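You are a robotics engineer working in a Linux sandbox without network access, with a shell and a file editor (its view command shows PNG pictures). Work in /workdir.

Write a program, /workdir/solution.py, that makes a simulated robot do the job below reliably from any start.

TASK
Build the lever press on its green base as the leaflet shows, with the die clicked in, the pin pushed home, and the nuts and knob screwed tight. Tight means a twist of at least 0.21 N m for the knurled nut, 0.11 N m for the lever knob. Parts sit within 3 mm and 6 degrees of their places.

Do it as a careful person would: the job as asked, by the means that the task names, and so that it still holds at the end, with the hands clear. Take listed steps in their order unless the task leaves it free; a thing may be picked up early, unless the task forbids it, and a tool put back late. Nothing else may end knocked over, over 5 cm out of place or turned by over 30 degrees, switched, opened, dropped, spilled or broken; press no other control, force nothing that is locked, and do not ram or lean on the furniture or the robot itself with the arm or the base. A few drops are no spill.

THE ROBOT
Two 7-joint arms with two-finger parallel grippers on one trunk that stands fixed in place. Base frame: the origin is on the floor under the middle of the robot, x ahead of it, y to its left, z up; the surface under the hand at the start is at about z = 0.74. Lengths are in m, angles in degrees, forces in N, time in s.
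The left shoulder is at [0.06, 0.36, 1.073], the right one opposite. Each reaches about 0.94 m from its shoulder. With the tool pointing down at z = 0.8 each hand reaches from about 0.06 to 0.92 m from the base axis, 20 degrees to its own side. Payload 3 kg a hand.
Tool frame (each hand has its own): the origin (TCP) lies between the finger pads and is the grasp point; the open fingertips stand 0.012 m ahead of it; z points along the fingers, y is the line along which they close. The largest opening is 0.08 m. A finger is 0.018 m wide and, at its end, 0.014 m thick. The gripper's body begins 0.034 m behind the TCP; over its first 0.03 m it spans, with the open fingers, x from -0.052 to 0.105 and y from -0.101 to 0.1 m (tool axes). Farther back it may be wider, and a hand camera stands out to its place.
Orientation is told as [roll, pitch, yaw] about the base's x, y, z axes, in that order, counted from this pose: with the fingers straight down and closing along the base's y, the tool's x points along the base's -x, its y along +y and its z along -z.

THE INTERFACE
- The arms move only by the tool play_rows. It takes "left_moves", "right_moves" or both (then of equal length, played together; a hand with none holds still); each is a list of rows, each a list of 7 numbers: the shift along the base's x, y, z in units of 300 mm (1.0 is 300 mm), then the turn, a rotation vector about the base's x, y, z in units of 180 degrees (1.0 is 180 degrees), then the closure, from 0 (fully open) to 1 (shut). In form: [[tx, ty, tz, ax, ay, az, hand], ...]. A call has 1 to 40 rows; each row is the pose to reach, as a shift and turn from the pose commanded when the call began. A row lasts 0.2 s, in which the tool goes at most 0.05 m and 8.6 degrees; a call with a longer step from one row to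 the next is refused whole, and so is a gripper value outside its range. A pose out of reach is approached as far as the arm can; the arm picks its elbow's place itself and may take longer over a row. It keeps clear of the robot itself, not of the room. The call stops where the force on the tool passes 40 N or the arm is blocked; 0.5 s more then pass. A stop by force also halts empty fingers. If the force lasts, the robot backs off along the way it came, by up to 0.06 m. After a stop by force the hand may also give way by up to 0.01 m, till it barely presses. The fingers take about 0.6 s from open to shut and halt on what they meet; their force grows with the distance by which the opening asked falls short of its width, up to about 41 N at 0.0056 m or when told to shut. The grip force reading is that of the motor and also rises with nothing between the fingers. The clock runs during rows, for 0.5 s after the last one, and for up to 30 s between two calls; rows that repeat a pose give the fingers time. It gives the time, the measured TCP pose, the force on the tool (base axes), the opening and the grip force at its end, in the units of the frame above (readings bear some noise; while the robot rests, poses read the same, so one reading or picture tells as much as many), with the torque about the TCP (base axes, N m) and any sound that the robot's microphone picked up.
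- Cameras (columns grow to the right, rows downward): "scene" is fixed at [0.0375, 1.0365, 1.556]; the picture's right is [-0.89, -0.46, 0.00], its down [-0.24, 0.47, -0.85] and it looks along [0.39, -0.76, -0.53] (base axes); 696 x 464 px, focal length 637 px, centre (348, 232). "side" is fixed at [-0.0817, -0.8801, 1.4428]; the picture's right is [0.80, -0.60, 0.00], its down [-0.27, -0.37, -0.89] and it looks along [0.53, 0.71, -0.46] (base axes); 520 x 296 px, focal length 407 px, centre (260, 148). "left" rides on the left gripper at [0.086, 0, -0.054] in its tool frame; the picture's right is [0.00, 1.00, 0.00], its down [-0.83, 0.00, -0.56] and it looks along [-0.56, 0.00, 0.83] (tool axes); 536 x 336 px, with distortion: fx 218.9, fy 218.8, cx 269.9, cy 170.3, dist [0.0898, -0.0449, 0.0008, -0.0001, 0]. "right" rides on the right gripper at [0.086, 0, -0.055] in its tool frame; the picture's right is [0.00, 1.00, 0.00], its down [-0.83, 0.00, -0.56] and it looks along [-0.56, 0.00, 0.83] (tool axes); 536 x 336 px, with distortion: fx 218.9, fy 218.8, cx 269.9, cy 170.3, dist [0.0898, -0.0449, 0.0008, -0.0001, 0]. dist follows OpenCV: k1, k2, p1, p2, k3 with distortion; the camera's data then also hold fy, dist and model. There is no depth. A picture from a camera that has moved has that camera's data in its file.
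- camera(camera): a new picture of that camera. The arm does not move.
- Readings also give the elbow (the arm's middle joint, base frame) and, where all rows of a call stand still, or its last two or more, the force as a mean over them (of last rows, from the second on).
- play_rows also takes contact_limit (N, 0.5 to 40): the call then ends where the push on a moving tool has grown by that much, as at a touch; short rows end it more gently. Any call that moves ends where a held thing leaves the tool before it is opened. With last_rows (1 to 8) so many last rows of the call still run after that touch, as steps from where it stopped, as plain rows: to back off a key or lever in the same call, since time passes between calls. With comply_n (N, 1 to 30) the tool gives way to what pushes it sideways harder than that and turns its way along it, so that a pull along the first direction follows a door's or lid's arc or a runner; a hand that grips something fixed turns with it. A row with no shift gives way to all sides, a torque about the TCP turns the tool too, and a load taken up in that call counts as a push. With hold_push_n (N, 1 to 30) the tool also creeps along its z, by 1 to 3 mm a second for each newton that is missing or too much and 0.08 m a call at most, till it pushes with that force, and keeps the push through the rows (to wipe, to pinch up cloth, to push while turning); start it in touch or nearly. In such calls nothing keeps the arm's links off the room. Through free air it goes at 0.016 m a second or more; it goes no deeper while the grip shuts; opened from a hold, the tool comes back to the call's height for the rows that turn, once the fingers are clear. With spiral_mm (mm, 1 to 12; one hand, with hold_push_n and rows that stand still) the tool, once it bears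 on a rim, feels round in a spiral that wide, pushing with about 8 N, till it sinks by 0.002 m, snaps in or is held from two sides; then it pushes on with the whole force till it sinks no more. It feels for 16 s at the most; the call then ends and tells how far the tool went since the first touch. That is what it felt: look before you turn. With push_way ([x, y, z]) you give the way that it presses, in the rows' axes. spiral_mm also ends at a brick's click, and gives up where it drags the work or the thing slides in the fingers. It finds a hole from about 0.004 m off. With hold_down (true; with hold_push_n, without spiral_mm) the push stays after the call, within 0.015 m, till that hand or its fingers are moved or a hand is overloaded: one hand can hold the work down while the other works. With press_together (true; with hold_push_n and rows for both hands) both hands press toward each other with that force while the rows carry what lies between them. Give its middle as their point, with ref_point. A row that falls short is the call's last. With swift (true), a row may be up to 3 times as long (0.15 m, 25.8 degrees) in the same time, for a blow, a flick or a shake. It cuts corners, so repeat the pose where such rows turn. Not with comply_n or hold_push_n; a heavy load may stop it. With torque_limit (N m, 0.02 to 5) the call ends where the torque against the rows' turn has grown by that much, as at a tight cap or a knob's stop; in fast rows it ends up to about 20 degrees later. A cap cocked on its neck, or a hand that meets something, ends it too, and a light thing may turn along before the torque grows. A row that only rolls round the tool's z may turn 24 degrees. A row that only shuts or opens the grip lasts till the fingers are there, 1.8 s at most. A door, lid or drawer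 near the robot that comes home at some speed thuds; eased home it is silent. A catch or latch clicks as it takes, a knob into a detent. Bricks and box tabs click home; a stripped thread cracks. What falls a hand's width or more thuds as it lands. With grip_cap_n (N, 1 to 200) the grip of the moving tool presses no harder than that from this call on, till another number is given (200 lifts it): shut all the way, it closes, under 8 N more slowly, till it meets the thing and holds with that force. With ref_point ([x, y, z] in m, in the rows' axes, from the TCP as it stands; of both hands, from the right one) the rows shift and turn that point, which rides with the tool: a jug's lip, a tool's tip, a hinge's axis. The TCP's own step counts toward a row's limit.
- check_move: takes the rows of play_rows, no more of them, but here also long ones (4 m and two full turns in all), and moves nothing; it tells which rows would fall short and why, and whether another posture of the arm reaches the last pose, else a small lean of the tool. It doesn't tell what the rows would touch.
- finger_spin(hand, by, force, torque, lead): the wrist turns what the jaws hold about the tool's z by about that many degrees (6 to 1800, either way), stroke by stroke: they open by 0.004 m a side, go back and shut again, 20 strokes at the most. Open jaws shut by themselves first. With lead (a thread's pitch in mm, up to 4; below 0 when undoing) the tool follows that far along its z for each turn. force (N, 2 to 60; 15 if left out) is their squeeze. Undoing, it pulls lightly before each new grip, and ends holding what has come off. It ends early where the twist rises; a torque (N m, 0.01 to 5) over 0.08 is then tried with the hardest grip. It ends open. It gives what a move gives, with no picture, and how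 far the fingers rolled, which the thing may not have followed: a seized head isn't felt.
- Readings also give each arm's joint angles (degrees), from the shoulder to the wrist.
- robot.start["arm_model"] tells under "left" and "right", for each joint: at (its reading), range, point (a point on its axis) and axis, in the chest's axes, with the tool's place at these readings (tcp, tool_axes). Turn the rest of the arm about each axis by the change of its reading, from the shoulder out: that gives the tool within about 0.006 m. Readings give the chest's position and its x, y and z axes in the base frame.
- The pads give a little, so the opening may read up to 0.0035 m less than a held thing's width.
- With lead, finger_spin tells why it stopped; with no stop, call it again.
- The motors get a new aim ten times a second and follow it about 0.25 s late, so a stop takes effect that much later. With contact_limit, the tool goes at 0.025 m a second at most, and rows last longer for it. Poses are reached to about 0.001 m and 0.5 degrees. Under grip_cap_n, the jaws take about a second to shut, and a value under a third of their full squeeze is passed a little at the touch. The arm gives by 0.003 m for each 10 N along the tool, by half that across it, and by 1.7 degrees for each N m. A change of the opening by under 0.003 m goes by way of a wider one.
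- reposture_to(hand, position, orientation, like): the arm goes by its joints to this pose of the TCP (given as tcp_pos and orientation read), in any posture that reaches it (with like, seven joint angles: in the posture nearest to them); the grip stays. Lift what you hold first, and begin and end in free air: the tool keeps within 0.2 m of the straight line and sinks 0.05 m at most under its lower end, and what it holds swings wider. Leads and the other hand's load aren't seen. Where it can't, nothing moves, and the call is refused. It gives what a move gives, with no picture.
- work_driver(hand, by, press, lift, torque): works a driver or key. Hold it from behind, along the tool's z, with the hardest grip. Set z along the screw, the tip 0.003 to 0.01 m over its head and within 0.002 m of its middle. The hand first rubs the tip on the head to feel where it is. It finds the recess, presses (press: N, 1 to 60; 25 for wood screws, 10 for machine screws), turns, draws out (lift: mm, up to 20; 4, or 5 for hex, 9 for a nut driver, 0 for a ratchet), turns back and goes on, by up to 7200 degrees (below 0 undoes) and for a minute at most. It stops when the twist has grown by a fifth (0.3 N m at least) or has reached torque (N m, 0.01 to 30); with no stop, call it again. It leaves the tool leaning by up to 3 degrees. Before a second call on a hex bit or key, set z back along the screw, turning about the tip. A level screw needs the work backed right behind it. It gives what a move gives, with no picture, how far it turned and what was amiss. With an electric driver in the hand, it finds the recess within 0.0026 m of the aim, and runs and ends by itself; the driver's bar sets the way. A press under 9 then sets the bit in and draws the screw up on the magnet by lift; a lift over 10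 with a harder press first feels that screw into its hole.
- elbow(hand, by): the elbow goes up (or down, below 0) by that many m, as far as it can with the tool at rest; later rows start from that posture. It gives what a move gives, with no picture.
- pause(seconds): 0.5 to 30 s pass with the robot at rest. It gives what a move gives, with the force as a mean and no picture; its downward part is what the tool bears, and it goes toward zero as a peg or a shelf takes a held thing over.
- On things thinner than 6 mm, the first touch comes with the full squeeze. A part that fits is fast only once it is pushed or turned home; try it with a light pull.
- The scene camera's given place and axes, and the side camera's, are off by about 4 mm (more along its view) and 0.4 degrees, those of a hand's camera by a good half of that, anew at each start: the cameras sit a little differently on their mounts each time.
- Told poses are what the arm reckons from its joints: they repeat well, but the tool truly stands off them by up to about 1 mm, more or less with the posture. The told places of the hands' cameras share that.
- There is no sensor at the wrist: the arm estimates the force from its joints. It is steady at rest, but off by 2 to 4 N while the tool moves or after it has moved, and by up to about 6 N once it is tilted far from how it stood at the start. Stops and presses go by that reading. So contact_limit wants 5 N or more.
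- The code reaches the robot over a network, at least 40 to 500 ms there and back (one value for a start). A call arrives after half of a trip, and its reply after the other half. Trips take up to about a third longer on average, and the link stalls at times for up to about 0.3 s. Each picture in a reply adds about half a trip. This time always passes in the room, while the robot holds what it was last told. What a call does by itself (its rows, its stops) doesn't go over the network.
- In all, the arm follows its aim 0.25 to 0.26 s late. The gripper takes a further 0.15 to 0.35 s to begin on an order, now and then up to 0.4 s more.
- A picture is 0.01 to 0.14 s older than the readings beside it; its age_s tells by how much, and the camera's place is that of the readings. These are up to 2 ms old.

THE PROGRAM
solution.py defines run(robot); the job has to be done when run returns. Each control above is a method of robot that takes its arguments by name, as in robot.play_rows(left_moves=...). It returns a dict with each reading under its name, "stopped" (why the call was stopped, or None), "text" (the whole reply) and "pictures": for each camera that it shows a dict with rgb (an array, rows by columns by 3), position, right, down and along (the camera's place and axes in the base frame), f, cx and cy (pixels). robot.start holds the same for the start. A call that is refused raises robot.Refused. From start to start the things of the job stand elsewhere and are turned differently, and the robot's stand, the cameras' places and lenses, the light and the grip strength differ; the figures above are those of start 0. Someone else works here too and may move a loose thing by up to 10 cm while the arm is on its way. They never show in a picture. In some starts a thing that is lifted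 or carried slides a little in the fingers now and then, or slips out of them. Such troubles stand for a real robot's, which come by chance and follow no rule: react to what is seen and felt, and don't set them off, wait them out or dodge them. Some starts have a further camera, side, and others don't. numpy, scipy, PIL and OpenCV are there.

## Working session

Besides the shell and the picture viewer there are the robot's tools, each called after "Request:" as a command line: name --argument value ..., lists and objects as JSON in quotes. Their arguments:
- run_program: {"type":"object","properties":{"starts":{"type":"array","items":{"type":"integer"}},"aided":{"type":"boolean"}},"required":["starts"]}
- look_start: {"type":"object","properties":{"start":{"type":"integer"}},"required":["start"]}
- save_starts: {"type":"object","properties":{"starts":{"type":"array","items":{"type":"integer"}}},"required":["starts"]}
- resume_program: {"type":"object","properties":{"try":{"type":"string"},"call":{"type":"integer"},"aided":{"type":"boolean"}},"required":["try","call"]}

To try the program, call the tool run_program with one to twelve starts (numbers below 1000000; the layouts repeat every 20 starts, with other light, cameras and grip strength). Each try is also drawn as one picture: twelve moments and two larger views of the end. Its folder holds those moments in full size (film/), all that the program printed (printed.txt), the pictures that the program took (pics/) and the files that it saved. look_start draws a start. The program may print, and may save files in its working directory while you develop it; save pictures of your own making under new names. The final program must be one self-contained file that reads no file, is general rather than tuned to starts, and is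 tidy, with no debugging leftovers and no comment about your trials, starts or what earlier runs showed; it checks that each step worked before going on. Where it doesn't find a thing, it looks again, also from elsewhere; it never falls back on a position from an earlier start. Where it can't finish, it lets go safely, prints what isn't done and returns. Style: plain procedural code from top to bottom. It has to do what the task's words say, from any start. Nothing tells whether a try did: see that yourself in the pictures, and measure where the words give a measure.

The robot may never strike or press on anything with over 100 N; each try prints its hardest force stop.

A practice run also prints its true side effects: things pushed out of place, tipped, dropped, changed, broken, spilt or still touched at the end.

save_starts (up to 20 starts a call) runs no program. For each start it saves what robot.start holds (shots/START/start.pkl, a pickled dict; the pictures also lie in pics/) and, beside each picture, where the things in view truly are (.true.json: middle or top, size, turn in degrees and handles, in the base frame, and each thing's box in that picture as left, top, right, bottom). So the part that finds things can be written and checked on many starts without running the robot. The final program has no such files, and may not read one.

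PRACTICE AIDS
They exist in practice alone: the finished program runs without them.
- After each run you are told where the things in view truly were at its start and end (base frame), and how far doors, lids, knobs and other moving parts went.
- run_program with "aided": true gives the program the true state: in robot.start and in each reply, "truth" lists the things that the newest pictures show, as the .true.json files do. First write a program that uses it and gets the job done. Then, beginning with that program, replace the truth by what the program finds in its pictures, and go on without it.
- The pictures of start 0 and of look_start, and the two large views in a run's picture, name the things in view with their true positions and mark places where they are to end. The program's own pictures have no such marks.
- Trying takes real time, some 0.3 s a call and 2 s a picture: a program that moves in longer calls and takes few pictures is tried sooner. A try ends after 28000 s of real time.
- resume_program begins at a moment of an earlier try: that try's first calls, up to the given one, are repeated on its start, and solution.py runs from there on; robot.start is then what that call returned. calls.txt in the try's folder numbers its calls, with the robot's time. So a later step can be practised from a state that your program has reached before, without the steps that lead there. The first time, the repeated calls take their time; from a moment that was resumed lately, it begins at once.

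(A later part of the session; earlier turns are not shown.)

```bash
cd /workdir && cat src/f_robot.py src/g_plan.py src/h_survey.py
```

```text
# ---------------------------------------------------------------- the robot

SHOULDER = {"left": np.array([60.0, 360.0, 1073.0]), "right": np.array([60.0, -360.0, 1073.0])}
ROW_UNITS = np.repeat([300.0, 180.0], 3)
WIDE = 80.0
CARRY_HEIGHT = 205.0
state = {}


class Mishap(Exception):
    """Something did not go as it should."""


def call(control, **arguments):
    reply = getattr(state["robot"], control)(**arguments)
    state["readings"].update(reply)
    return reply


def tool(hand):
    roll, pitch, yaw = state["readings"][hand + "_orientation"]
    return tool_at(np.array(state["readings"][hand + "_tcp_pos"]) * 1000, yaw, pitch, roll)


def opening(hand):
    return state["readings"][hand + "_grip_width"] * 1000


def force(hand):
    return np.array(state["readings"][hand + "_ft_force"], float)


def wrist_turn(hand, pose):
    """How far the last joint stands from the middle of its range at this pose."""
    x, y, _ = pose[:3, 3] - SHOULDER[hand]
    return wrapped(yaw_of(pose) - np.degrees(np.arctan2(y, x)) + 45 * SIDE[hand])


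def stretch(hand, pose):
    """The distance from the shoulder to the wrist at this pose."""
    shoulder = apply(inv(pose), SHOULDER[hand])
    return float(np.hypot(size(shoulder[:2]) - 88, shoulder[2] + 207))


def spun(pose, angle):
    return twisted(pose, np.array([0, 0, 0, 0, 0, angle]))


def way(hand, stations, step=45.0, turn=8.0):
    """Poses on straight lines through the stations, with the wrist turning inside its range."""
    poses = []
    for start, goal in zip(stations, stations[1:]):
        heading = [yaw_of(pose) - wrist_turn(hand, pose) for pose in (start, goal)]
        spin = wrapped(heading[1] - heading[0]) + wrist_turn(hand, goal) - wrist_turn(hand, start)
        rest = twist_between(start, spun(goal, -spin))
        count = int(max(size(rest[:3]) / step, (abs(spin) + size(rest[3:])) / turn)) + 1
        poses += [spun(twisted(start, rest * k / count), spin * k / count) for k in range(1, count + 1)]
    return poses


def rows_of(hand, poses):
    closure = float(np.clip(1 - state["jaws"][hand] / WIDE, 0, 1))
    return [[*map(float, twist_between(state["aim"][hand], pose) / ROW_UNITS), closure] for pose in poses]


def play(hand, poses, **options):
    reply = call("play_rows", **{hand + "_moves": rows_of(hand, poses)}, **options)
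    gave_way = reply["stopped"] or "hold_push_n" in options or "comply_n" in options
    state["aim"][hand] = tool(hand) if gave_way else poses[-1]
    return reply


def move(hand, *goals, step=45.0, **options):
    poses = way(hand, [state["aim"][hand], *goals], step)
    for first in range(0, len(poses), 20):
        reply = play(hand, poses[first:first + 20] + poses[-1:] * (first + 20 >= len(poses)), **options)
        if reply["stopped"]:
            break
    return reply


def move_freely(hand, *goals, **options):
    """A move through free air, after which the readings tell what pose is commanded."""
    for _ in range(3):
        reply = move(hand, *goals, **options)
        if reply["stopped"]:
            raise Mishap(f"the {hand} hand was stopped: {reply['stopped']}")
        miss = twist_between(goals[-1], tool(hand))
        if size(miss[:3]) < 1.5 and size(miss[3:]) < 0.8:
            state["aim"][hand] = twisted(goals[-1], 0.35 * miss)
            return
        state["aim"][hand], goals = tool(hand), goals[-1:]
    raise Mishap(f"the {hand} hand fell short of its goal")


def raised(pose, height=CARRY_HEIGHT):
    return shifted(pose, UP * max(0.0, state["bench"] + height - pose[2, 3]))


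def park(hand):
    rest = tool_at((400, 480 * SIDE[hand], state["bench"] + 310), -20 * SIDE[hand])
    if size(twist_between(rest, tool(hand))) > 10:
        move_freely(hand, raised(state["aim"][hand]), rest)


def travel(hand, goal):
    park(OTHER[hand])
    move_freely(hand, raised(state["aim"][hand]), raised(goal), goal)


def reachable(hand, *stations):
    poses = way(hand, [state["aim"][hand], *stations], 1000, 60)
    try:
        return "short" not in state["robot"].check_move(**{hand + "_moves": rows_of(hand, poses)})["text"]
    except state["robot"].Refused:
        return False


def jaws(hand, width, **options):
    state["jaws"][hand] = width
    return play(hand, [state["aim"][hand]] * 2, **options)


def look(hand):
    picture = call("camera", camera=hand)["pictures"][hand]
    return make_view(picture, tool(hand)[:3, 3], opening(hand), state["mount"][hand])


# ---------------------------------------------------------------- choosing hands and grips

# The hand above its fingers, as boxes in the tool frame: x from, x to, half width, lower end.
HAND_BOXES = [(-21, 21, 102, -34), (-26, 26, 103, -50), (-32, 32, 104, -76), (66, 106, 16, -35),
              (20, 70, 9, -55), (-53, -20, 11, -45), (-50, 50, 50, -100)]
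FINGERTIP = 12.3


def points_of(shape, pose):
    points = apply(pose, np.vstack([piece["edges"][:, :3] for piece in shape if "corners" in piece]))
    return points[np.unique((points / 3).round(), axis=0, return_index=True)[1]]


def scenery(but=None):
    """The shapes and poses of all known things."""
    return [(SHAPES[thing["kind"]], thing["pose"]) for thing in state["things"] if thing is not but]


def obstacles(but=None):
    points = [points_of(*item) for item in scenery(but) + state["stands"]]
    points.append(apply(state["base"], list(itertools.product(range(-45, 46, 6), range(-78, 79, 6), [14]))))
    if state["leaflet"] is not None:
        sheet = list(itertools.product([-3], range(-220, 221, 8), range(0, 310, 6)))
        points.append(apply(state["leaflet"] @ frame(pitch=28), sheet))
    return np.vstack(points)


def gaps(pose, width, points):
    """The room round each part of the hand, on its way in along its own axis."""
    x, y, z = apply(inv(pose), points[np.abs(points[:, :2] - pose[:2, 3]).max(1) < 190]).T
    y = np.abs(y)
    boxes = [(low, high, -half, half, end) for low, high, half, end in HAND_BOXES]
    boxes += [(-10, 10, width / 2, width / 2 + thick, end) for thick, end in ((15, FINGERTIP), (21, -7), (28, -15))]
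    return np.array([np.maximum.reduce([x0 - x, x - x1, y0 - y, y - y1, z - end]).min(initial=99)
                     for x0, x1, y0, y1, end in boxes])


def over_bench(pose, width):
    """The pose, raised as far as the fingertips need."""
    tips = apply(pose, list(itertools.product((-9, 9), (-width / 2 - 14, width / 2 + 14), [FINGERTIP])))
    return shifted(pose, UP * max(0.0, state["bench"] + 0.7 - tips[:, 2].min()))


def awkwardness(hand, pose, width, points):
    length, turn = stretch(hand, pose), abs(wrist_turn(hand, pose))
    corners = apply(pose, [(x, y, end) for *xs, half, end in HAND_BOXES for x in xs for y in (half, -half)])
    if length > 704 or turn > 158 or corners[:, 2].min() < state["bench"] + 5:
        return np.inf
    room = gaps(pose, width, points)
    if room.min() < -0.5:
        return np.inf
    behind = apply(inv(state["base"]), corners)[:, 0].max()
    return ((turn / 110) ** 2 + (yaw_of(pose) / 150) ** 2 + 2 * rise(length, 660, 704) + 4 * rise(length, 260, 160)
            + (3 * rise(room, 16, 0) ** 2 + 4 * rise(room, 3, 0)).sum() + 4 * rise(behind, 210, 280))


def likenesses(kind, pose):
    """The poses in which the part looks the same."""
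    if kind in ROUND and abs(pose[2, 2]) > 0.9:
        return [pose @ frame(yaw=yaw) for yaw in np.arange(2, 360, 6)]
    return [pose, pose @ frame(yaw=180)] if kind == "bar" else [pose]


def grips_of(kind, pitches=(0,), rolls=(0,), count=1):
    grips = []
    for (k, (point, yaw, width)), flip, pitch, roll in itertools.product(
            enumerate(GRIPS[kind][:count]), (0, 180), pitches, rolls):
        grips.append({"square": tool_at(point, yaw + flip, pitch), "pose": tool_at(point, yaw + flip, pitch, roll),
                      "width": width, "cost": 2.0 * bool(k) + min(abs(pitch), 20) / 4 + abs(roll) / 1.5})
    return grips


def transfers(kind, pose, targets, grips, points):
    """The ways to bring a part from the pose to one of the targets (pose, cost), the easiest first."""
    ways = []
    for hand, grip in itertools.product(HANDS, grips):
        width = grip["width"]
        picks = [over_bench(like @ grip["pose"], width + 13) for like in likenesses(kind, pose)]
        picks = sorted(((awkwardness(hand, pick, width + 13, points)
                         + sum(6 * rise(size(twist_between(pick, bad)), 30, 10) for bad in state["blocked"]), pick)
                        for pick in picks), key=first)
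        if picks[0][0] == np.inf:
            continue
        puts = sorted(((awkwardness(hand, over_bench(target @ grip["square"], width + 6), width + 6, points) + cost,
                        target) for target, cost in targets), key=first)
        for (pick_cost, pick), (put_cost, target) in itertools.product(picks[:19:6], puts[:1]):
            ways.append({"cost": grip["cost"] + pick_cost + put_cost, "hand": hand, "grip": grip, "pick": pick,
                         "target": target})
    return sorted((item for item in ways if item["cost"] < np.inf), key=lambda item: item["cost"])


def first(pair):
    return pair[0]


def backed_off(pose, distance):
    return pose @ frame(z=-distance)


def first_in_reach(ways):
    for item in ways[:25]:
        pick, put = item["pick"], item["target"] @ item["grip"]["square"]
        park(OTHER[item["hand"]])
        if reachable(item["hand"], raised(state["aim"][item["hand"]]), raised(pick), backed_off(pick, 90), pick,
                     raised(pick), raised(put), put):
            return item
    return None


def free_spots(kind, points, near, count):
    """Places on the bench with room for the part and the fingers, the nearest first."""
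    radius = np.linalg.norm(corners_of(SHAPES[kind])[:, :2], axis=1).max()
    low, high = state["worktop"].min(0), state["worktop"].max(0)
    grid = np.array(list(itertools.product(*(np.arange(a, b, 12.0) for a, b in zip(low, high)))))
    sides = ConvexHull(state["worktop"]).equations
    inset = -(grid @ sides[:, :2].T + sides[:, 2]).max(1)
    room = np.minimum(KDTree(points[:, :2]).query(grid)[0] - radius, np.where(inset > radius / 2, 99, -99))
    cost = np.linalg.norm(grid - near[:2], axis=1) + 250 * rise(room, 45, 10) + 1e6 * (room < -radius / 2)
    spots = []
    while len(spots) < count and cost.min() < 1e6:
        spots.append(grid[cost.argmin()])
        cost[np.linalg.norm(grid - spots[-1], axis=1) < 50] = 1e6
    return spots


def bench_poses(kind, rest, points, near, count=6):
    """Free poses on the bench for a part that lies as in `rest`."""
    tree = KDTree(points[:, :2])
    body = points_of(SHAPES[kind], rest)
    yaws = [0] if kind in ROUND and abs(rest[2, 2]) > 0.9 else range(0, 360, 30)
    poses = [frame(x, y, state["bench"], yaw) for x, y in free_spots(kind, points, near, count) for yaw in yaws]
    return [pose @ rest for pose in poses if tree.query(apply(pose, body)[:, :2])[0].min() > 12]


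# ---------------------------------------------------------------- looking round

def facing(point, distance, yaw=0.0, pitch=0.0):
    """The tool pose from which the camera sees the point in the clear part of its picture."""
    return tool_at(point, yaw, pitch) @ frame(0.45 * distance - 86, 0, 55 - 0.893 * distance)


def look_from(hand, poses):
    """Views from the poses, each brought within the arm's reach."""
    views = []
    state["jaws"][hand] = WIDE
    for pose in poses:
        for _ in range(4):
            outward = (pose[:3, 3] - SHOULDER[hand]) * [1, 1, 0]
            length = stretch(hand, pose)
            pose = shifted(pose, outward / size(outward) * (np.clip(length, 240, 690) - length))
        while state["things"] and gaps(pose, WIDE, obstacles()).min() < 15 and pose[2, 3] < state["bench"] + 330:
            pose = shifted(pose, UP * 15)
        park(OTHER[hand])
        if reachable(hand, raised(state["aim"][hand]), raised(pose), pose):
            travel(hand, pose)
            views.append(look(hand))
    return views


def remounted(hand, views, mount):
    state["mount"][hand] = mount
    return [dict(view, pose=view["tool"] @ mount) for view in views]


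def find_base():
    """The base's rough pose, seen from high up."""
    bench, views = state["bench"], []
    for x, y in ((550, 150), (430, 60), (650, 250), (450, 400)):
        for hand in HANDS:
            seen = look_from(hand, [tool_at((x, y * SIDE[hand], bench + 310), 0, 15)])
            views += remounted(hand, seen, mount_from_fingers(seen)) if seen else []
        found = find(views, SHAPES["base"], frame(z=bench), False, (200, -550), (950, 550), 3)
        score, base = max(found, key=first, default=(0, None))
        if score > 0.5:
            return base
    raise Mishap("the green base was not found")


def sweep(hand, base, rows=(-205, -110, -15), columns=(100, 300), yaw=0.0):
    """Views from above of the bench on this hand's side of the base."""
    spots = [(x, y * SIDE[hand]) for k, y in enumerate(columns) for x in rows[::(-1) ** k]]
    return look_from(hand, [tool_at(base[:3, 3] + (x, y, 260), yaw, 20) @ frame(-86, 0, 55) for x, y in spots])


def get_to_know_bench():
    """Finds the base, calibrates both cameras on it, and finds the leaflet and the parts."""
    base, views, places = find_base(), [], []
    for hand in ("right", "left"):
        seen = look_from(hand, [facing(apply(base, (0, 0, 20)), 230, yaw, pitch)
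                                for yaw, pitch in ((0, 22), (0, 0), (0, -25), (-65, 0), (65, 0))])
        if len(seen) < 3:
            raise Mishap(f"the {hand} hand cannot look at the base")
        seen = remounted(hand, seen, mount_from_fingers(seen))
        base = search(seen, SHAPES["base"], [base, base @ frame(yaw=180)], shift_grid(12, 1.5))[0]
        base = refine(seen, SHAPES["base"], base, freedom(3, 3, 3, yaw=2))[0]
        mount, base = calibrate(seen, state["mount"][hand], base)
        places.append(base)
        views += remounted(hand, seen, mount) + sweep(hand, base)
    base = twisted(places[0], twist_between(*places) / 2)
    state.update(base=base, bench=base[2, 3], leaflet=find_leaflet(views, base),
                 things=[{"kind": "base", "pose": base, "fitted": True}])
    spot_parts(views)
    state["worktop"] = np.vstack([apply(pose, corners_of(shape))[:, :2] for shape, pose in scenery()])


def missing(kind):
    return sum(step[0] == kind for step in STEPS) - sum(thing["kind"] == kind for thing in state["things"])


def overlaps(shape, pose):
    """Whether a shape at this pose would be where a known thing is."""
    middles = apply(pose, [piece["corners"].mean(0) for piece in shape if "corners" in piece])
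    for other, place in scenery():
        for piece in (piece for piece in other if "planes" in piece):
            local = apply(inv(place), middles)
            if (local @ piece["planes"][:, :3].T + piece["planes"][:, 3]).max(1).min() < 1:
                return True
        if other is not SHAPES["base"] and size(place[:2, 3] - pose[:2, 3]) < 15 > abs(place[2, 3] - pose[2, 3]) - 10:
            return True
    return False


def spot_parts(views):
    """Adds the missing parts that the views show to the known things, the clearest first."""
    middle, found = state["base"][:2, 3], []
    for kind in (kind for kind in GRIPS if missing(kind)):
        shape = SHAPES[kind][:2] if kind == "punch" else SHAPES[kind]
        found += [(score, kind, pose) for score, pose in
                  find(views, shape, frame(z=state["bench"] + READY[kind]), kind in ROUND,
                       middle - (300, 440), middle + (260, 420), 14 if kind in ROUND else 4)]
    for score, kind, pose in sorted(found, key=first, reverse=True):
        if score > 0.42 and missing(kind) and not overlaps(SHAPES[kind], pose):
            state["things"].append({"kind": kind, "pose": pose, "fitted": False})
            if kind in STANDS:
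                state["stands"].append((STANDS[kind], pose))


def forget(thing):
    state["things"] = [other for other in state["things"] if other is not thing]
    state["last seen"] = thing["pose"][:3, 3]


def loose(kind):
    return [thing for thing in state["things"] if thing["kind"] == kind and not thing["fitted"]]


def look_for(kind):
    """Looks for what is missing: first round the place where a part was last seen, then all over the bench."""
    near = state.pop("last seen", None)
    if near is not None:
        hand = min(HANDS, key=lambda hand: size(near - SHOULDER[hand]))
        spot_parts(look_from(hand, [tool_at((near[0] + x, near[1] + y, state["bench"] + 265), 0, 20) @ frame(-86, 0, 55)
                                    for x, y in ((-90, -60), (-90, 60), (20, 60), (20, -60))]))
    for rows, columns, yaw in (((-205, -110, -15), (100, 300), 0), ((-240, -150, -60, 30), (30, 190, 350), 25)):
        if not loose(kind):
            spot_parts([view for hand in HANDS for view in sweep(hand, state["base"], rows, columns, -yaw * SIDE[hand])])
```

```bash
cd /workdir && cat src/i_handle.py src/j_fit.py dev/log.py dev/off.py dev/show.py
```

```text
# ---------------------------------------------------------------- taking and carrying

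def fit_on_bench(views, thing, reach):
    """Corrects a loose part's pose from close views; a part that the newest does not show is forgotten."""
    kind, pose = thing["kind"], thing["pose"]
    shape = SHAPES[kind][:2] if kind == "punch" else SHAPES[kind]
    turns = [0] if len(likenesses(kind, pose)) > 2 else [-reach / 2, 0, reach / 2]
    others = [item for item in scenery(thing) if size(item[1][:2, 3] - pose[:2, 3]) < 190]
    pose = search(views, shape, [spun(pose, turn) for turn in turns], shift_grid(reach, 0.5), others)[0]
    pose = refine(views, shape, pose, freedom(2, 2, 0.3, yaw=len(turns) - 1), others)[0]
    if search(views[-1:], shape, [pose], others=others)[1] < 0.28:
        forget(thing)
        raise Mishap(f"the {kind} is not where it was seen")
    thing["pose"] = pose


def fit_in_hand(view, kind, held):
    """The pose of the held part in the tool frame, fitted near `held`, and its score."""
    twists = freedom(1, 0.5, 1, pitch=2, yaw=0 if kind in ROUND else 1, axes=view["tool"])
    pose, score = refine([view], SHAPES[kind], view["tool"] @ held, twists, pivot=view["tool"][:3, 3])
    return inv(view["tool"]) @ pose, score


def take(thing, plan):
    """Looks closely at the part, grips it and lifts it."""
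    hand, grip, kind = plan["hand"], plan["grip"], thing["kind"]
    thing["pose"] = min(likenesses(kind, thing["pose"]),
                        key=lambda pose: size(twist_between(pose @ grip["pose"], plan["pick"])))
    state["jaws"][hand] = grip["width"] + 13
    top = apply(thing["pose"], corners_of(SHAPES[kind]))[:, 2].max() - plan["pick"][2, 3]
    travel(hand, backed_off(plan["pick"], top + 100))
    views = [look(hand)]
    fit_on_bench(views, thing, 7)
    move_freely(hand, backed_off(thing["pose"] @ grip["pose"], top + 28))
    views.append(look(hand))
    fit_on_bench(views, thing, 2)
    pick = over_bench(thing["pose"] @ grip["pose"], state["jaws"][hand])
    move(hand, pick, contact_limit=8)
    if size(twist_between(pick, tool(hand))[:3]) > 2.5:
        state["blocked"].append(pick)
        raise Mishap(f"the hand met something on its way to the {kind}")
    jaws(hand, 0)
    if not -4 < opening(hand) - grip["width"] < 2:
        state["blocked"].append(pick)
        jaws(hand, grip["width"] + 13)
        raise Mishap(f"the grip on the {kind} has the wrong width")
    views.append(look(hand))
    shape = SHAPES[kind][:2] if kind == "punch" else SHAPES[kind]
    pose = refine(views, shape, thing["pose"], freedom(1, 1, 0.4), reaches=(2, 1.5))[0]
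    offset = inv(tool(hand)) @ pose @ grip["square"]
    held = frame(offset[0, 3], 0, offset[2, 3], pitch=twist_between(np.eye(4), offset)[4]) @ inv(grip["square"])
    state["load"] = {"hand": hand, "thing": thing, "grip": grip, "held": held, "width": opening(hand),
                     "seen": fit_in_hand(views[-1], kind, held)}
    move_freely(hand, shifted(state["aim"][hand], UP * 32), step=10)


def has_slid(view):
    """Compares the held part with how it sat when it was gripped, and notes how it sits now."""
    load = state["load"]
    kind, (before, clearness) = load["thing"]["kind"], load["seen"]
    if opening(load["hand"]) < 2:
        raise Mishap(f"the {kind} slipped out of the fingers")
    now, score = fit_in_hand(view, kind, before)
    poses = [view["tool"] @ frame(pitch=pitch) @ before for pitch in range(-40, 41, 4)]
    pose = search([view], SHAPES[kind], poses, shift_grid(12, 0.75, view["tool"][:3, [0, 2]].T))[0]
    other, other_score = fit_in_hand(view, kind, inv(view["tool"]) @ pose)
    if other_score > score + 0.06:
        now, score = other, other_score
    corners = corners_of(SHAPES[kind])
    moved = np.diff([project(view, apply(view["tool"] @ pose, corners)) for pose in (before, now)], axis=0)
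    load["moved"] = np.sqrt((moved ** 2).sum(-1).mean()), score, now
    if load["moved"][0] < 1.5:
        if kind not in ROUND:
            load["held"] = frame(yaw=twist_between(load["held"], now)[5]) @ load["held"]
        return False
    load.update(held=now, seen=(now, score))
    return True


def let_go(room=6.0):
    load = state.pop("load")
    hand = load["hand"]
    load["thing"]["pose"] = tool(hand) @ load["held"]
    jaws(hand, load["grip"]["width"] + room)
    move_freely(hand, backed_off(state["aim"][hand], 45), step=15)


def put_down(target):
    """Sets the held part down on the bench."""
    load = state["load"]
    hand, thing, width = load["hand"], load["thing"], load["grip"]["width"]
    travel(hand, shifted(target @ inv(load["held"]), UP * 30))
    has_slid(look(hand))
    goal = over_bench(target @ inv(load["held"]), width + 8)
    move_freely(hand, shifted(goal, UP * 12))
    move(hand, shifted(goal, -UP), step=1.2, contact_limit=6)
    let_go(8)
    thing["pose"] = target


# ---------------------------------------------------------------- fitting the parts

PIN_LEAN = 12.0


def touched(reply):
    if "left the tool" in (reply["stopped"] or ""):
        raise Mishap("the part slipped out of the fingers")
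    return bool(reply["stopped"])


def targets_of(kind, place, height):
    """The poses in which the part may be let go, each with a cost."""
    pose = state["base"] @ shifted(place, UP * (height - place[2, 3]))
    if kind == "pin":
        return [(pose @ frame(0, -10, 7, pitch=PIN_LEAN) @ frame(z=-7), 0.0)]
    return [(like, 0.0) for like in likenesses(kind, pose)]


def line_up(entry, guide):
    """Brings the held part to the entry pose as this hand sees the guide. Gives that pose."""
    load = state["load"]
    hand, kind = load["hand"], load["thing"]["kind"]
    guide = next(thing for thing in state["things"] if thing["kind"] == guide)
    travel(hand, shifted(entry @ inv(load["held"]), UP * 45))
    views = []
    for height in (45, 8):
        move_freely(hand, shifted(entry @ inv(load["held"]), UP * height))
        views.append(look(hand))
        if has_slid(views[-1]) and kind != "punch":
            raise Mishap(f"the {kind} slid in the fingers")
        cover = silhouette(views[-1]["mask"].shape, [dict(piece, colour=True) for piece in SHAPES[kind]],
                           lambda corners: project(views[-1], apply(tool(hand) @ load["held"], corners)))
        views[-1]["mask"] *= 1 - cv2.dilate(cover, np.ones((7, 7)))
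    others = [(SHAPES[thing["kind"]], thing["pose"]) for thing in state["things"]
              if thing["fitted"] and thing is not guide]
    seen, score = refine(views, SHAPES[guide["kind"]], guide["pose"], freedom(1, 1, 0.5, yaw=0.2), others)
    correction = seen @ inv(guide["pose"])
    if score > 0.35 and size(twist_between(entry, correction @ entry)) < 4:
        entry = correction @ entry
    move_freely(hand, entry @ inv(load["held"]))
    return entry


def slide_in(goal, direction, slack):
    """Moves the held part along the direction to the goal, feeling for the opening where it meets a rim."""
    hand, kind = state["load"]["hand"], state["load"]["thing"]["kind"]
    goal = goal @ inv(state["load"]["held"])

    def left():
        return (goal[:3, 3] - tool(hand)[:3, 3]) @ direction

    for attempt in range(5):
        stopped = touched(move(hand, goal, step=1.5, contact_limit=6 + 2 * min(attempt, 2)))
        if left() < slack:
            return
        if attempt or not stopped:
            touched(play(hand, [state["aim"][hand]] * 2, hold_push_n=8, spiral_mm=3, push_way=list(direction)))
            if left() < slack:
                return
            goal = shifted(goal, tool(hand)[:3, 3] + direction * left() - goal[:3, 3])
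    raise Mishap(f"the {kind} did not go in")


def press(direction, newtons):
    """Pushes the held part home and eases off again. Gives where it got."""
    hand = state["load"]["hand"]
    before = state["aim"][hand]
    touched(play(hand, [before] * 8, hold_push_n=newtons, push_way=list(direction)))
    return tool(hand) @ state["load"]["held"]


def turn_about(hand, axis, angle, sink=0.0, step=20.0, **options):
    """Turns the tool clockwise, as seen from above, about the upright axis through a point."""
    start = shifted(state["aim"][hand], -UP * sink)
    count = int(abs(angle) / step) + 1
    poses = [twisted(start, np.array([0, 0, 0, 0, 0, -angle * k / count]), axis) for k in range(count + 1)]
    return play(hand, poses, **options)


def start_thread(entry):
    """Sets the held part on its stud and turns it until it holds against a light pull."""
    load = state["load"]
    hand, kind = load["hand"], load["thing"]["kind"]
    for aside in ((0, 0), (0, 0), (1, 0), (-1, 0), (0, 1), (0, -1)):
        start = shifted(entry, (*aside, 0))
        turn_about(hand, start[:3, 3], wrist_turn(hand, tool(hand)) - 100, step=8)
        start = spun(start, yaw_of(state["aim"][hand] @ load["held"]) - yaw_of(start))
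        move_freely(hand, start @ inv(load["held"]))
        touched(move(hand, shifted(start, -UP * 11) @ inv(load["held"]), step=0.7, contact_limit=5))
        touched(turn_about(hand, start[:3, 3], 200, sink=0.8, step=8))
        if touched(move(hand, shifted(state["aim"][hand], UP * (5 if kind == "nut" else 14)), step=0.7, contact_limit=7)):
            return
    raise Mishap(f"the {kind} did not take to its thread")


def screw_tight(place):
    """Turns the started part down stroke by stroke, until its twist stops two strokes running."""
    load = state.pop("load")
    hand, kind, width = load["hand"], load["thing"]["kind"], load["grip"]["width"]
    pitch, twist = THREADS[kind]
    load["thing"].update(pose=place, fitted=True)
    turned_by, stops = 200.0, 0
    for _ in range(18):
        jaws(hand, width + 5.5)
        height = GRIPS[kind][0][0][2] + 1 + max(0.0, 5.5 - (turned_by + 100) / 360) * pitch
        level = tool_at(place[:3, 3] + UP * height, yaw_of(tool(hand)))
        move_freely(hand, level)
        if stops == 2:
            move_freely(hand, backed_off(level, 45))
            return
        turn_about(hand, level[:3, 3], wrist_turn(hand, level) - 100)
        jaws(hand, 0)
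        reply = turn_about(hand, level[:3, 3], 200 if stops == 0 else 110, step=20 if stops == 0 else 3, torque_limit=twist)
        turned_by += 100 - wrist_turn(hand, tool(hand))
        stops = stops + 1 if "torque" in (reply["stopped"] or "") else 0
    jaws(hand, width + 5.5)
    raise Mishap(f"the {kind} did not get tight")


def fit_part(step, target):
    """Carries the held part to the press and fits it."""
    kind, place, entry_height, release_height, guide = step
    thing = state["load"]["thing"]
    if kind == "pin":
        entry = line_up(target @ frame(y=-27), guide)
        slide_in(entry @ frame(y=38), entry[:3, 1], 3)
        press(entry[:3, 1], 12)
    else:
        depth = entry_height + 4 - release_height
        entry = line_up(shifted(target, UP * depth), guide)
        if kind in THREADS:
            start_thread(entry)
            screw_tight(shifted(entry, UP * (place[2, 3] - entry_height - 4)))
            return
        slide_in(shifted(entry, -UP * depth), -UP, 4 if kind == "die" else 2.2)
        if kind == "die":
            press(-UP, 20)
    let_go()


def sits_in_place(hand, thing, place):
    """Looks at the press from the front, and from either side if need be, for the part in its place."""
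    kind, place = thing["kind"], state["base"] @ place
    shape, views = SHAPES[kind], []
    thing["pose"] = place
    others = [(SHAPES[other["kind"]], other["pose"]) for other in state["things"]
              if other["fitted"] and other is not thing]
    for yaw, pitch in ((0, -25), (-40 * SIDE[hand], -15), (35 * SIDE[hand], -10)):
        views += look_from(hand, [facing(apply(place, corners_of(shape).mean(0)), 180, yaw, pitch + 25 * (kind == "pin"))])
        twists = freedom(0.3, 0.3, 0.5) if kind in ROUND else freedom(0.5, 0.5, 0.5, pitch=3 * (kind == "bridge"), yaw=0.5)
        pose = search(views, shape, [place @ frame(pitch=lean) for lean in ((0, 3, 6) if kind == "bridge" else (0,))], others=others)[0]
        pose, score = refine(views, shape, pose, twists, others)
        state["check"] = score, twist_between(place, pose), colour_score(views, shape, pose)
        if score > 0.3 and size(twist_between(place, pose)[:3]) < 2.5:
            return True
    return False


def choose_transfer(step):
    """The part for this step and how to move it: to the press, or else to where that can be done from."""
    kind, place, _, release_height, _ = step
    targets = targets_of(kind, place, release_height)
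    leaning = grips_of(kind, (0, 6, -6, 12, -12, 20, -20), (0,) if kind in ROUND else (0, 5, -5), 3)
    ways = []
    for thing in loose(kind):
        ways += [dict(item, thing=thing) for item in transfers(kind, thing["pose"], targets, grips_of(kind), obstacles(thing))]
    plan = first_in_reach(sorted(ways, key=lambda item: item["cost"]))
    if plan:
        return dict(plan, final=True)
    for thing in loose(kind):
        points = obstacles(thing)
        stops = []
        for pose in bench_poses(kind, np.eye(4), points, apply(state["base"], (-120, 0, 0)), 8):
            onward = transfers(kind, pose, targets[::2] if len(targets) > 2 else targets, grips_of(kind), points)
            if onward:
                stops += [(like, onward[0]["cost"]) for like in likenesses(kind, pose)[::5 if kind in ROUND else 1]]
        plan = first_in_reach(transfers(kind, thing["pose"], stops, leaning, points))
        if plan:
            return dict(plan, thing=thing, final=False)
    forget(loose(kind)[0])
    raise Mishap(f"no hand can get at the {kind}")


def recover():
    """After a mishap: gets the hands clear, sets down what is still held and forgets what was lost."""
    load = state.get("load")
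    if load and opening(load["hand"]) < 2:
        load["thing"]["pose"] = tool(load["hand"])
        forget(state.pop("load")["thing"])
    for hand in HANDS:
        move(hand, raised(state["aim"][hand]))
    if "load" in state:
        hand, thing = load["hand"], load["thing"]
        points = obstacles(thing)
        poses = [like for pose in bench_poses(thing["kind"], np.eye(4), points, apply(state["base"], (-120, 60 * SIDE[hand], 0)))
                 for like in likenesses(thing["kind"], pose)]
        put_down(min(poses, key=lambda pose: awkwardness(hand, pose @ inv(load["held"]), load["width"] + 13, points)))


def do_step(step):
    kind, place = step[:2]
    trouble = None
    for _ in range(10):
        try:
            if trouble:
                recover()
            trouble = None
            look_for(kind)
            if not loose(kind):
                return f"the {kind} was not found"
            plan = choose_transfer(step)
            thing = plan["thing"]
            take(thing, plan)
            if not plan["final"]:
                put_down(plan["target"])
                continue
            fit_part(step, plan["target"])
            if sits_in_place(plan["hand"], thing, place):
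                thing["fitted"] = True
                return None
            forget(thing)
            raise Mishap(f"the {kind} is not seen in its place")
        except Mishap as mishap:
            trouble = str(mishap)
            print("Trying again:", trouble)
    return trouble or f"the {kind} could not be brought to the press"


def run(robot):
    state.update(robot=robot, readings=dict(robot.start), bench=740.0, things=[], stands=[], blocked=[],
                 jaws=dict.fromkeys(HANDS, WIDE), mount=dict.fromkeys(HANDS, NOMINAL_MOUNT))
    state["aim"] = {hand: tool(hand) for hand in HANDS}
    get_to_know_bench()
    for done, step in enumerate(STEPS):
        trouble = do_step(step)
        if trouble:
            print(f"Stopped: {trouble}. Not fitted:", ", ".join(step[0] for step in STEPS[done:]))
            break
    else:
        print("The press is built.")
    for hand in HANDS:
        park(hand)


# ======== development logging (not part of the final program)
import pickle, time, builtins, traceback, os
np.set_printoptions(precision=1,suppress=True,linewidth=200)
LOG=open('log.txt','w'); NC=[0]; TR={}
def log(*a): builtins.print(f'#{NC[0]}',*a,file=LOG,flush=True)
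def print(*a): log('PRINT',*a); builtins.print(f'#{NC[0]}',*[str(x)[:70] for x in a])
def rel(p): return np.r_[p[:3,3]-state['base'][:3,3],yaw_of(p),tilt_of(p)] if 'base' in state else p[:3,3]
def tr(k): return [(np.array(t['centre'])*1000-state['base'][:3,3]).round().tolist()+[t['yaw'],t['tilt']] for t in TR.get('now',[]) if t['name'].endswith(k)]
class Spy:
    def __init__(s,r): s.r=r; s.start=r.start; s.Refused=r.Refused
    def __getattr__(s,c):
        def f(**a):
            NC[0]+=1
            try: r=getattr(s.r,c)(**a)
            except s.Refused as e: log('REFUSED',c,e); raise
            if c=='camera' and 'truth' in r: TR['now']=r['truth']
            if c=='check_move' and 'short' in r['text']: log('check',r['text'][-150:])
            if c=='play_rows':
                h='left' if 'left_moves' in a else 'right'; o={k:v for k,v in a.items() if 'moves' not in k and k!='push_way'}
                x=[l[:100] for l in r['text'].split('\n') if not l.startswith(('left_','right_','chest','t:','left joints','right joints'))]
                if o or x: log('  play',h[0],len(a[h+'_moves']),o,'t',r['t'],np.array(r[h+'_tcp_pos'])*1000-(state['base'][:3,3] if 'base' in state else 0),r[h+'_orientation'],'F',r[h+'_ft_force'],'Mz',r[h+'_moment'][2],'w',round(r[h+'_grip_width']*1000,1),r[h+'_gripper_force'],*x)
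                if any('heard' in l and 'snap' not in l for l in x): print(*x)
            return r
        return f
def wrap(name,after=None,before=None):
    g=globals()[name]
    def f(*a,**k):
        if before: before(*a,**k)
        t=time.time(); r=g(*a,**k)
        if after: after(r,time.time()-t,*a,**k)
        return r
    globals()[name]=f
def _view(r,t,picture,tcp,op,mount):
    d={k:v for k,v in picture.items() if k!='rgb'}; d.update(png=cv2.imencode('.png',picture['rgb'])[1],tcp_mm=tcp,opening=op,mount=mount,truth=TR.get('now'),
        load={k:v for k,v in state.get('load',{}).items()},things=state['things'],base=state.get('base'))
    pickle.dump(d,open(f'v{NC[0]:04d}.pkl','wb'))
def dump(tag,**k): pickle.dump(dict({a:b for a,b in state.items() if a not in('robot','readings')},**k),open(f's{NC[0]:04d}_{tag}.pkl','wb'))
wrap('make_view',_view)
wrap('spot_parts',lambda r,t,*a,**k: log('spot',round(t),'s',[(x['kind'],*rel(x['pose']).round().astype(int).tolist()) for x in state['things'][TR['n']:]],'missing',[k for k in GRIPS if missing(k)]),lambda *a,**k: TR.update(n=len(state['things'])))
wrap('get_to_know_bench',lambda r,t: log('base',state['base'][:3,3],round(yaw_of(state['base']),2),'leaflet',None if state['leaflet'] is None else rel(state['leaflet'])))
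wrap('choose_transfer',lambda r,t,step: log('PLAN',step[0],r['hand'],'final' if r['final'] else 'RELAY','cost',round(r['cost'],1),'pick',rel(r['pick']),'put',rel(r['target']@r['grip']['square']),round(t,1),'s'))
wrap('take',lambda r,t,thing,plan: log('  took',twist_between(np.eye(4),state['load']['held']@plan['grip']['square']),'seen',twist_between(state['load']['held'],state['load']['seen'][0]),round(state['load']['seen'][1],2),'w',round(state['load']['width'],1),tr(thing['kind'])))
wrap('has_slid',lambda r,t,v: log('  SLID' if r else '  held','px %.1f score %.2f'%state['load']['moved'][:2],twist_between(np.eye(4),state['load']['moved'][2]@inv(TR['b'])),'w',round(v['opening'],1),'believed',apply(v['tool']@state['load']['held'],(corners_of(SHAPES[state['load']['thing']['kind']]).max(0)+corners_of(SHAPES[state['load']['thing']['kind']]).min(0))/2)-state['base'][:3,3],tr(state['load']['thing']['kind'])),lambda v: TR.update(b=state['load']['seen'][0]))
wrap('line_up',lambda r,t,e,g: log('  lineup',twist_between(e,r)))
wrap('sits_in_place',lambda r,t,h,th,p: log('  CHECK',th['kind'],r,round(state['check'][0],2),state['check'][1],round(state['check'][2],2),tr(th['kind'])))
wrap('do_step',None,lambda step: dump(step[0],step=[k for k,s in enumerate(STEPS) if s is step][0]))
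_run=run
def run(robot):
    try: _run(Spy(robot))
    except Exception: log(traceback.format_exc()); builtins.print(traceback.format_exc()[-400:])
import os; os.environ['OMP_NUM_THREADS']='1'; os.environ['OPENBLAS_NUM_THREADS']='1'
import sys,glob,pickle,time
sys.path.insert(0,'/workdir/dev')
from ut import load,save,grid
for f in sorted(glob.glob('/workdir/src/*.py')): exec(compile(open(f).read(),f,'exec'))
np.set_printoptions(precision=2,suppress=True,linewidth=170)
def mkview(f,mount=None):
    p=load(f); h=p.get('hand') or ('left' if 'left' in os.path.basename(f) else 'right')
    v=make_view(p,p['tcp'][0]*1000,p['read'][h+'_grip_width']*1000 if 'read' in p else 80,NOMINAL_MOUNT if mount is None else mount[h])
    v['hand']=h; v['thing']=p.get('thing'); v['truth']=p.get('truth'); v['B']=p.get('B'); v['file']=f
    return v
def overlay(v,items,k=4,pad=10,wh=None,others=(),gain=True):
    uv=np.vstack([project(v,outline(v,s,p,others)[0]) if not isinstance(s,np.ndarray) else project(v,s) for s,p in items])
    if len(uv)==0: return np.zeros((10,10,3),np.uint8)
    lo=(uv.min(0)-pad).astype(int); hi=(uv.max(0)+pad).astype(int)
    if wh: lo=((lo+hi)/2-np.array(wh)/2).astype(int); hi=lo+wh
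    g=min(2,230/np.percentile(v['rgb'][max(lo[1],0):hi[1],max(lo[0],0):hi[0]],98)) if gain else 1
    M=np.array([[k,0,(0.5-lo[0])*k-0.5],[0,k,(0.5-lo[1])*k-0.5]],float)
    im=np.clip(cv2.warpAffine(v['rgb']*np.float32(g),M,tuple(((hi-lo)*k).astype(int)),flags=cv2.INTER_CUBIC),0,255).astype(np.uint8)
    for q in np.round((uv-lo+0.5)*k-1).astype(int): cv2.rectangle(im,tuple(q),tuple(q+1),(255,0,255),-1)
    return np.ascontiguousarray(im[::-1,::-1])
def rectify(v,pose,xs,ys,res):
    x,y=np.meshgrid(np.arange(xs[0],xs[1],res),np.arange(ys[1],ys[0],-res))
    px=project(v,apply(pose,np.stack([x,y,0*x],-1)))
    return sample(v['rgb'],px,cv2.INTER_CUBIC),sample(v['mask'],px)
def ruled(im,xs,ys,res,step=5):
    im=np.clip(im*min(2.2,240/np.percentile(im,98)),0,255).astype(np.uint8).copy()
    for x in range(int(np.ceil(xs[0]/step))*step,int(xs[1]),step):
        for y in range(int(np.ceil(ys[0]/step))*step,int(ys[1]),step):
            cv2.circle(im,(round((x-xs[0])/res),round((ys[1]-y)/res)),1 if x%10==0 and y%10==0 else 0,(0,255,255),-1)
        if x%10==0: cv2.putText(im,str(x),(round((x-xs[0])/res)-8,10),0,0.35,(255,255,255),1)
    for y in range(int(np.ceil(ys[0]/10))*10,int(ys[1]),10): cv2.putText(im,str(y),(0,round((ys[1]-y)/res)+4),0,0.35,(255,255,255),1)
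    return im
def truepose(t):
    k=t['name'].split()[-1]; c=np.array(t['centre'])*1000; z=t['foot_top_z'][0]*1000
    if k=='bar': return frame(c[0],c[1],z,t['yaw']+90)
    if k=='bridge': return frame(c[0],c[1],z,t['yaw']+90)@frame(x=-15)
    if k=='lever': return frame(c[0],c[1],z,t['yaw']+90)
    if k=='pin': return frame(c[0],c[1],z,t['yaw']+90)@frame(y=-16.5)
    return frame(c[0],c[1],z)
import sys; sys.path.insert(0,'/workdir/dev')
from ut import *
# show.py out cols scale [crop x0,y0,x1,y1|-] files...   (hand pictures are turned upright)
out,cols,scale,crop=sys.argv[1],int(sys.argv[2]),float(sys.argv[3]),sys.argv[4]
ims=[]
for f in sys.argv[5:]:
    im=load(f)['rgb'] if f.endswith('pkl') else np.array(Image.open(f).convert('RGB'))
    hand=im.shape[:2]==(336,536)
    if crop!='-':
        a=list(map(int,crop.split(','))); im=im[a[1]:a[3],a[0]:a[2]]
    if hand: im=im[::-1,::-1]
    im=np.clip(im*(min(2.0,225/np.percentile(im,99))),0,255).astype(np.uint8)
    ims.append(np.ascontiguousarray(im))
save(out,grid(ims,cols,scale))
```

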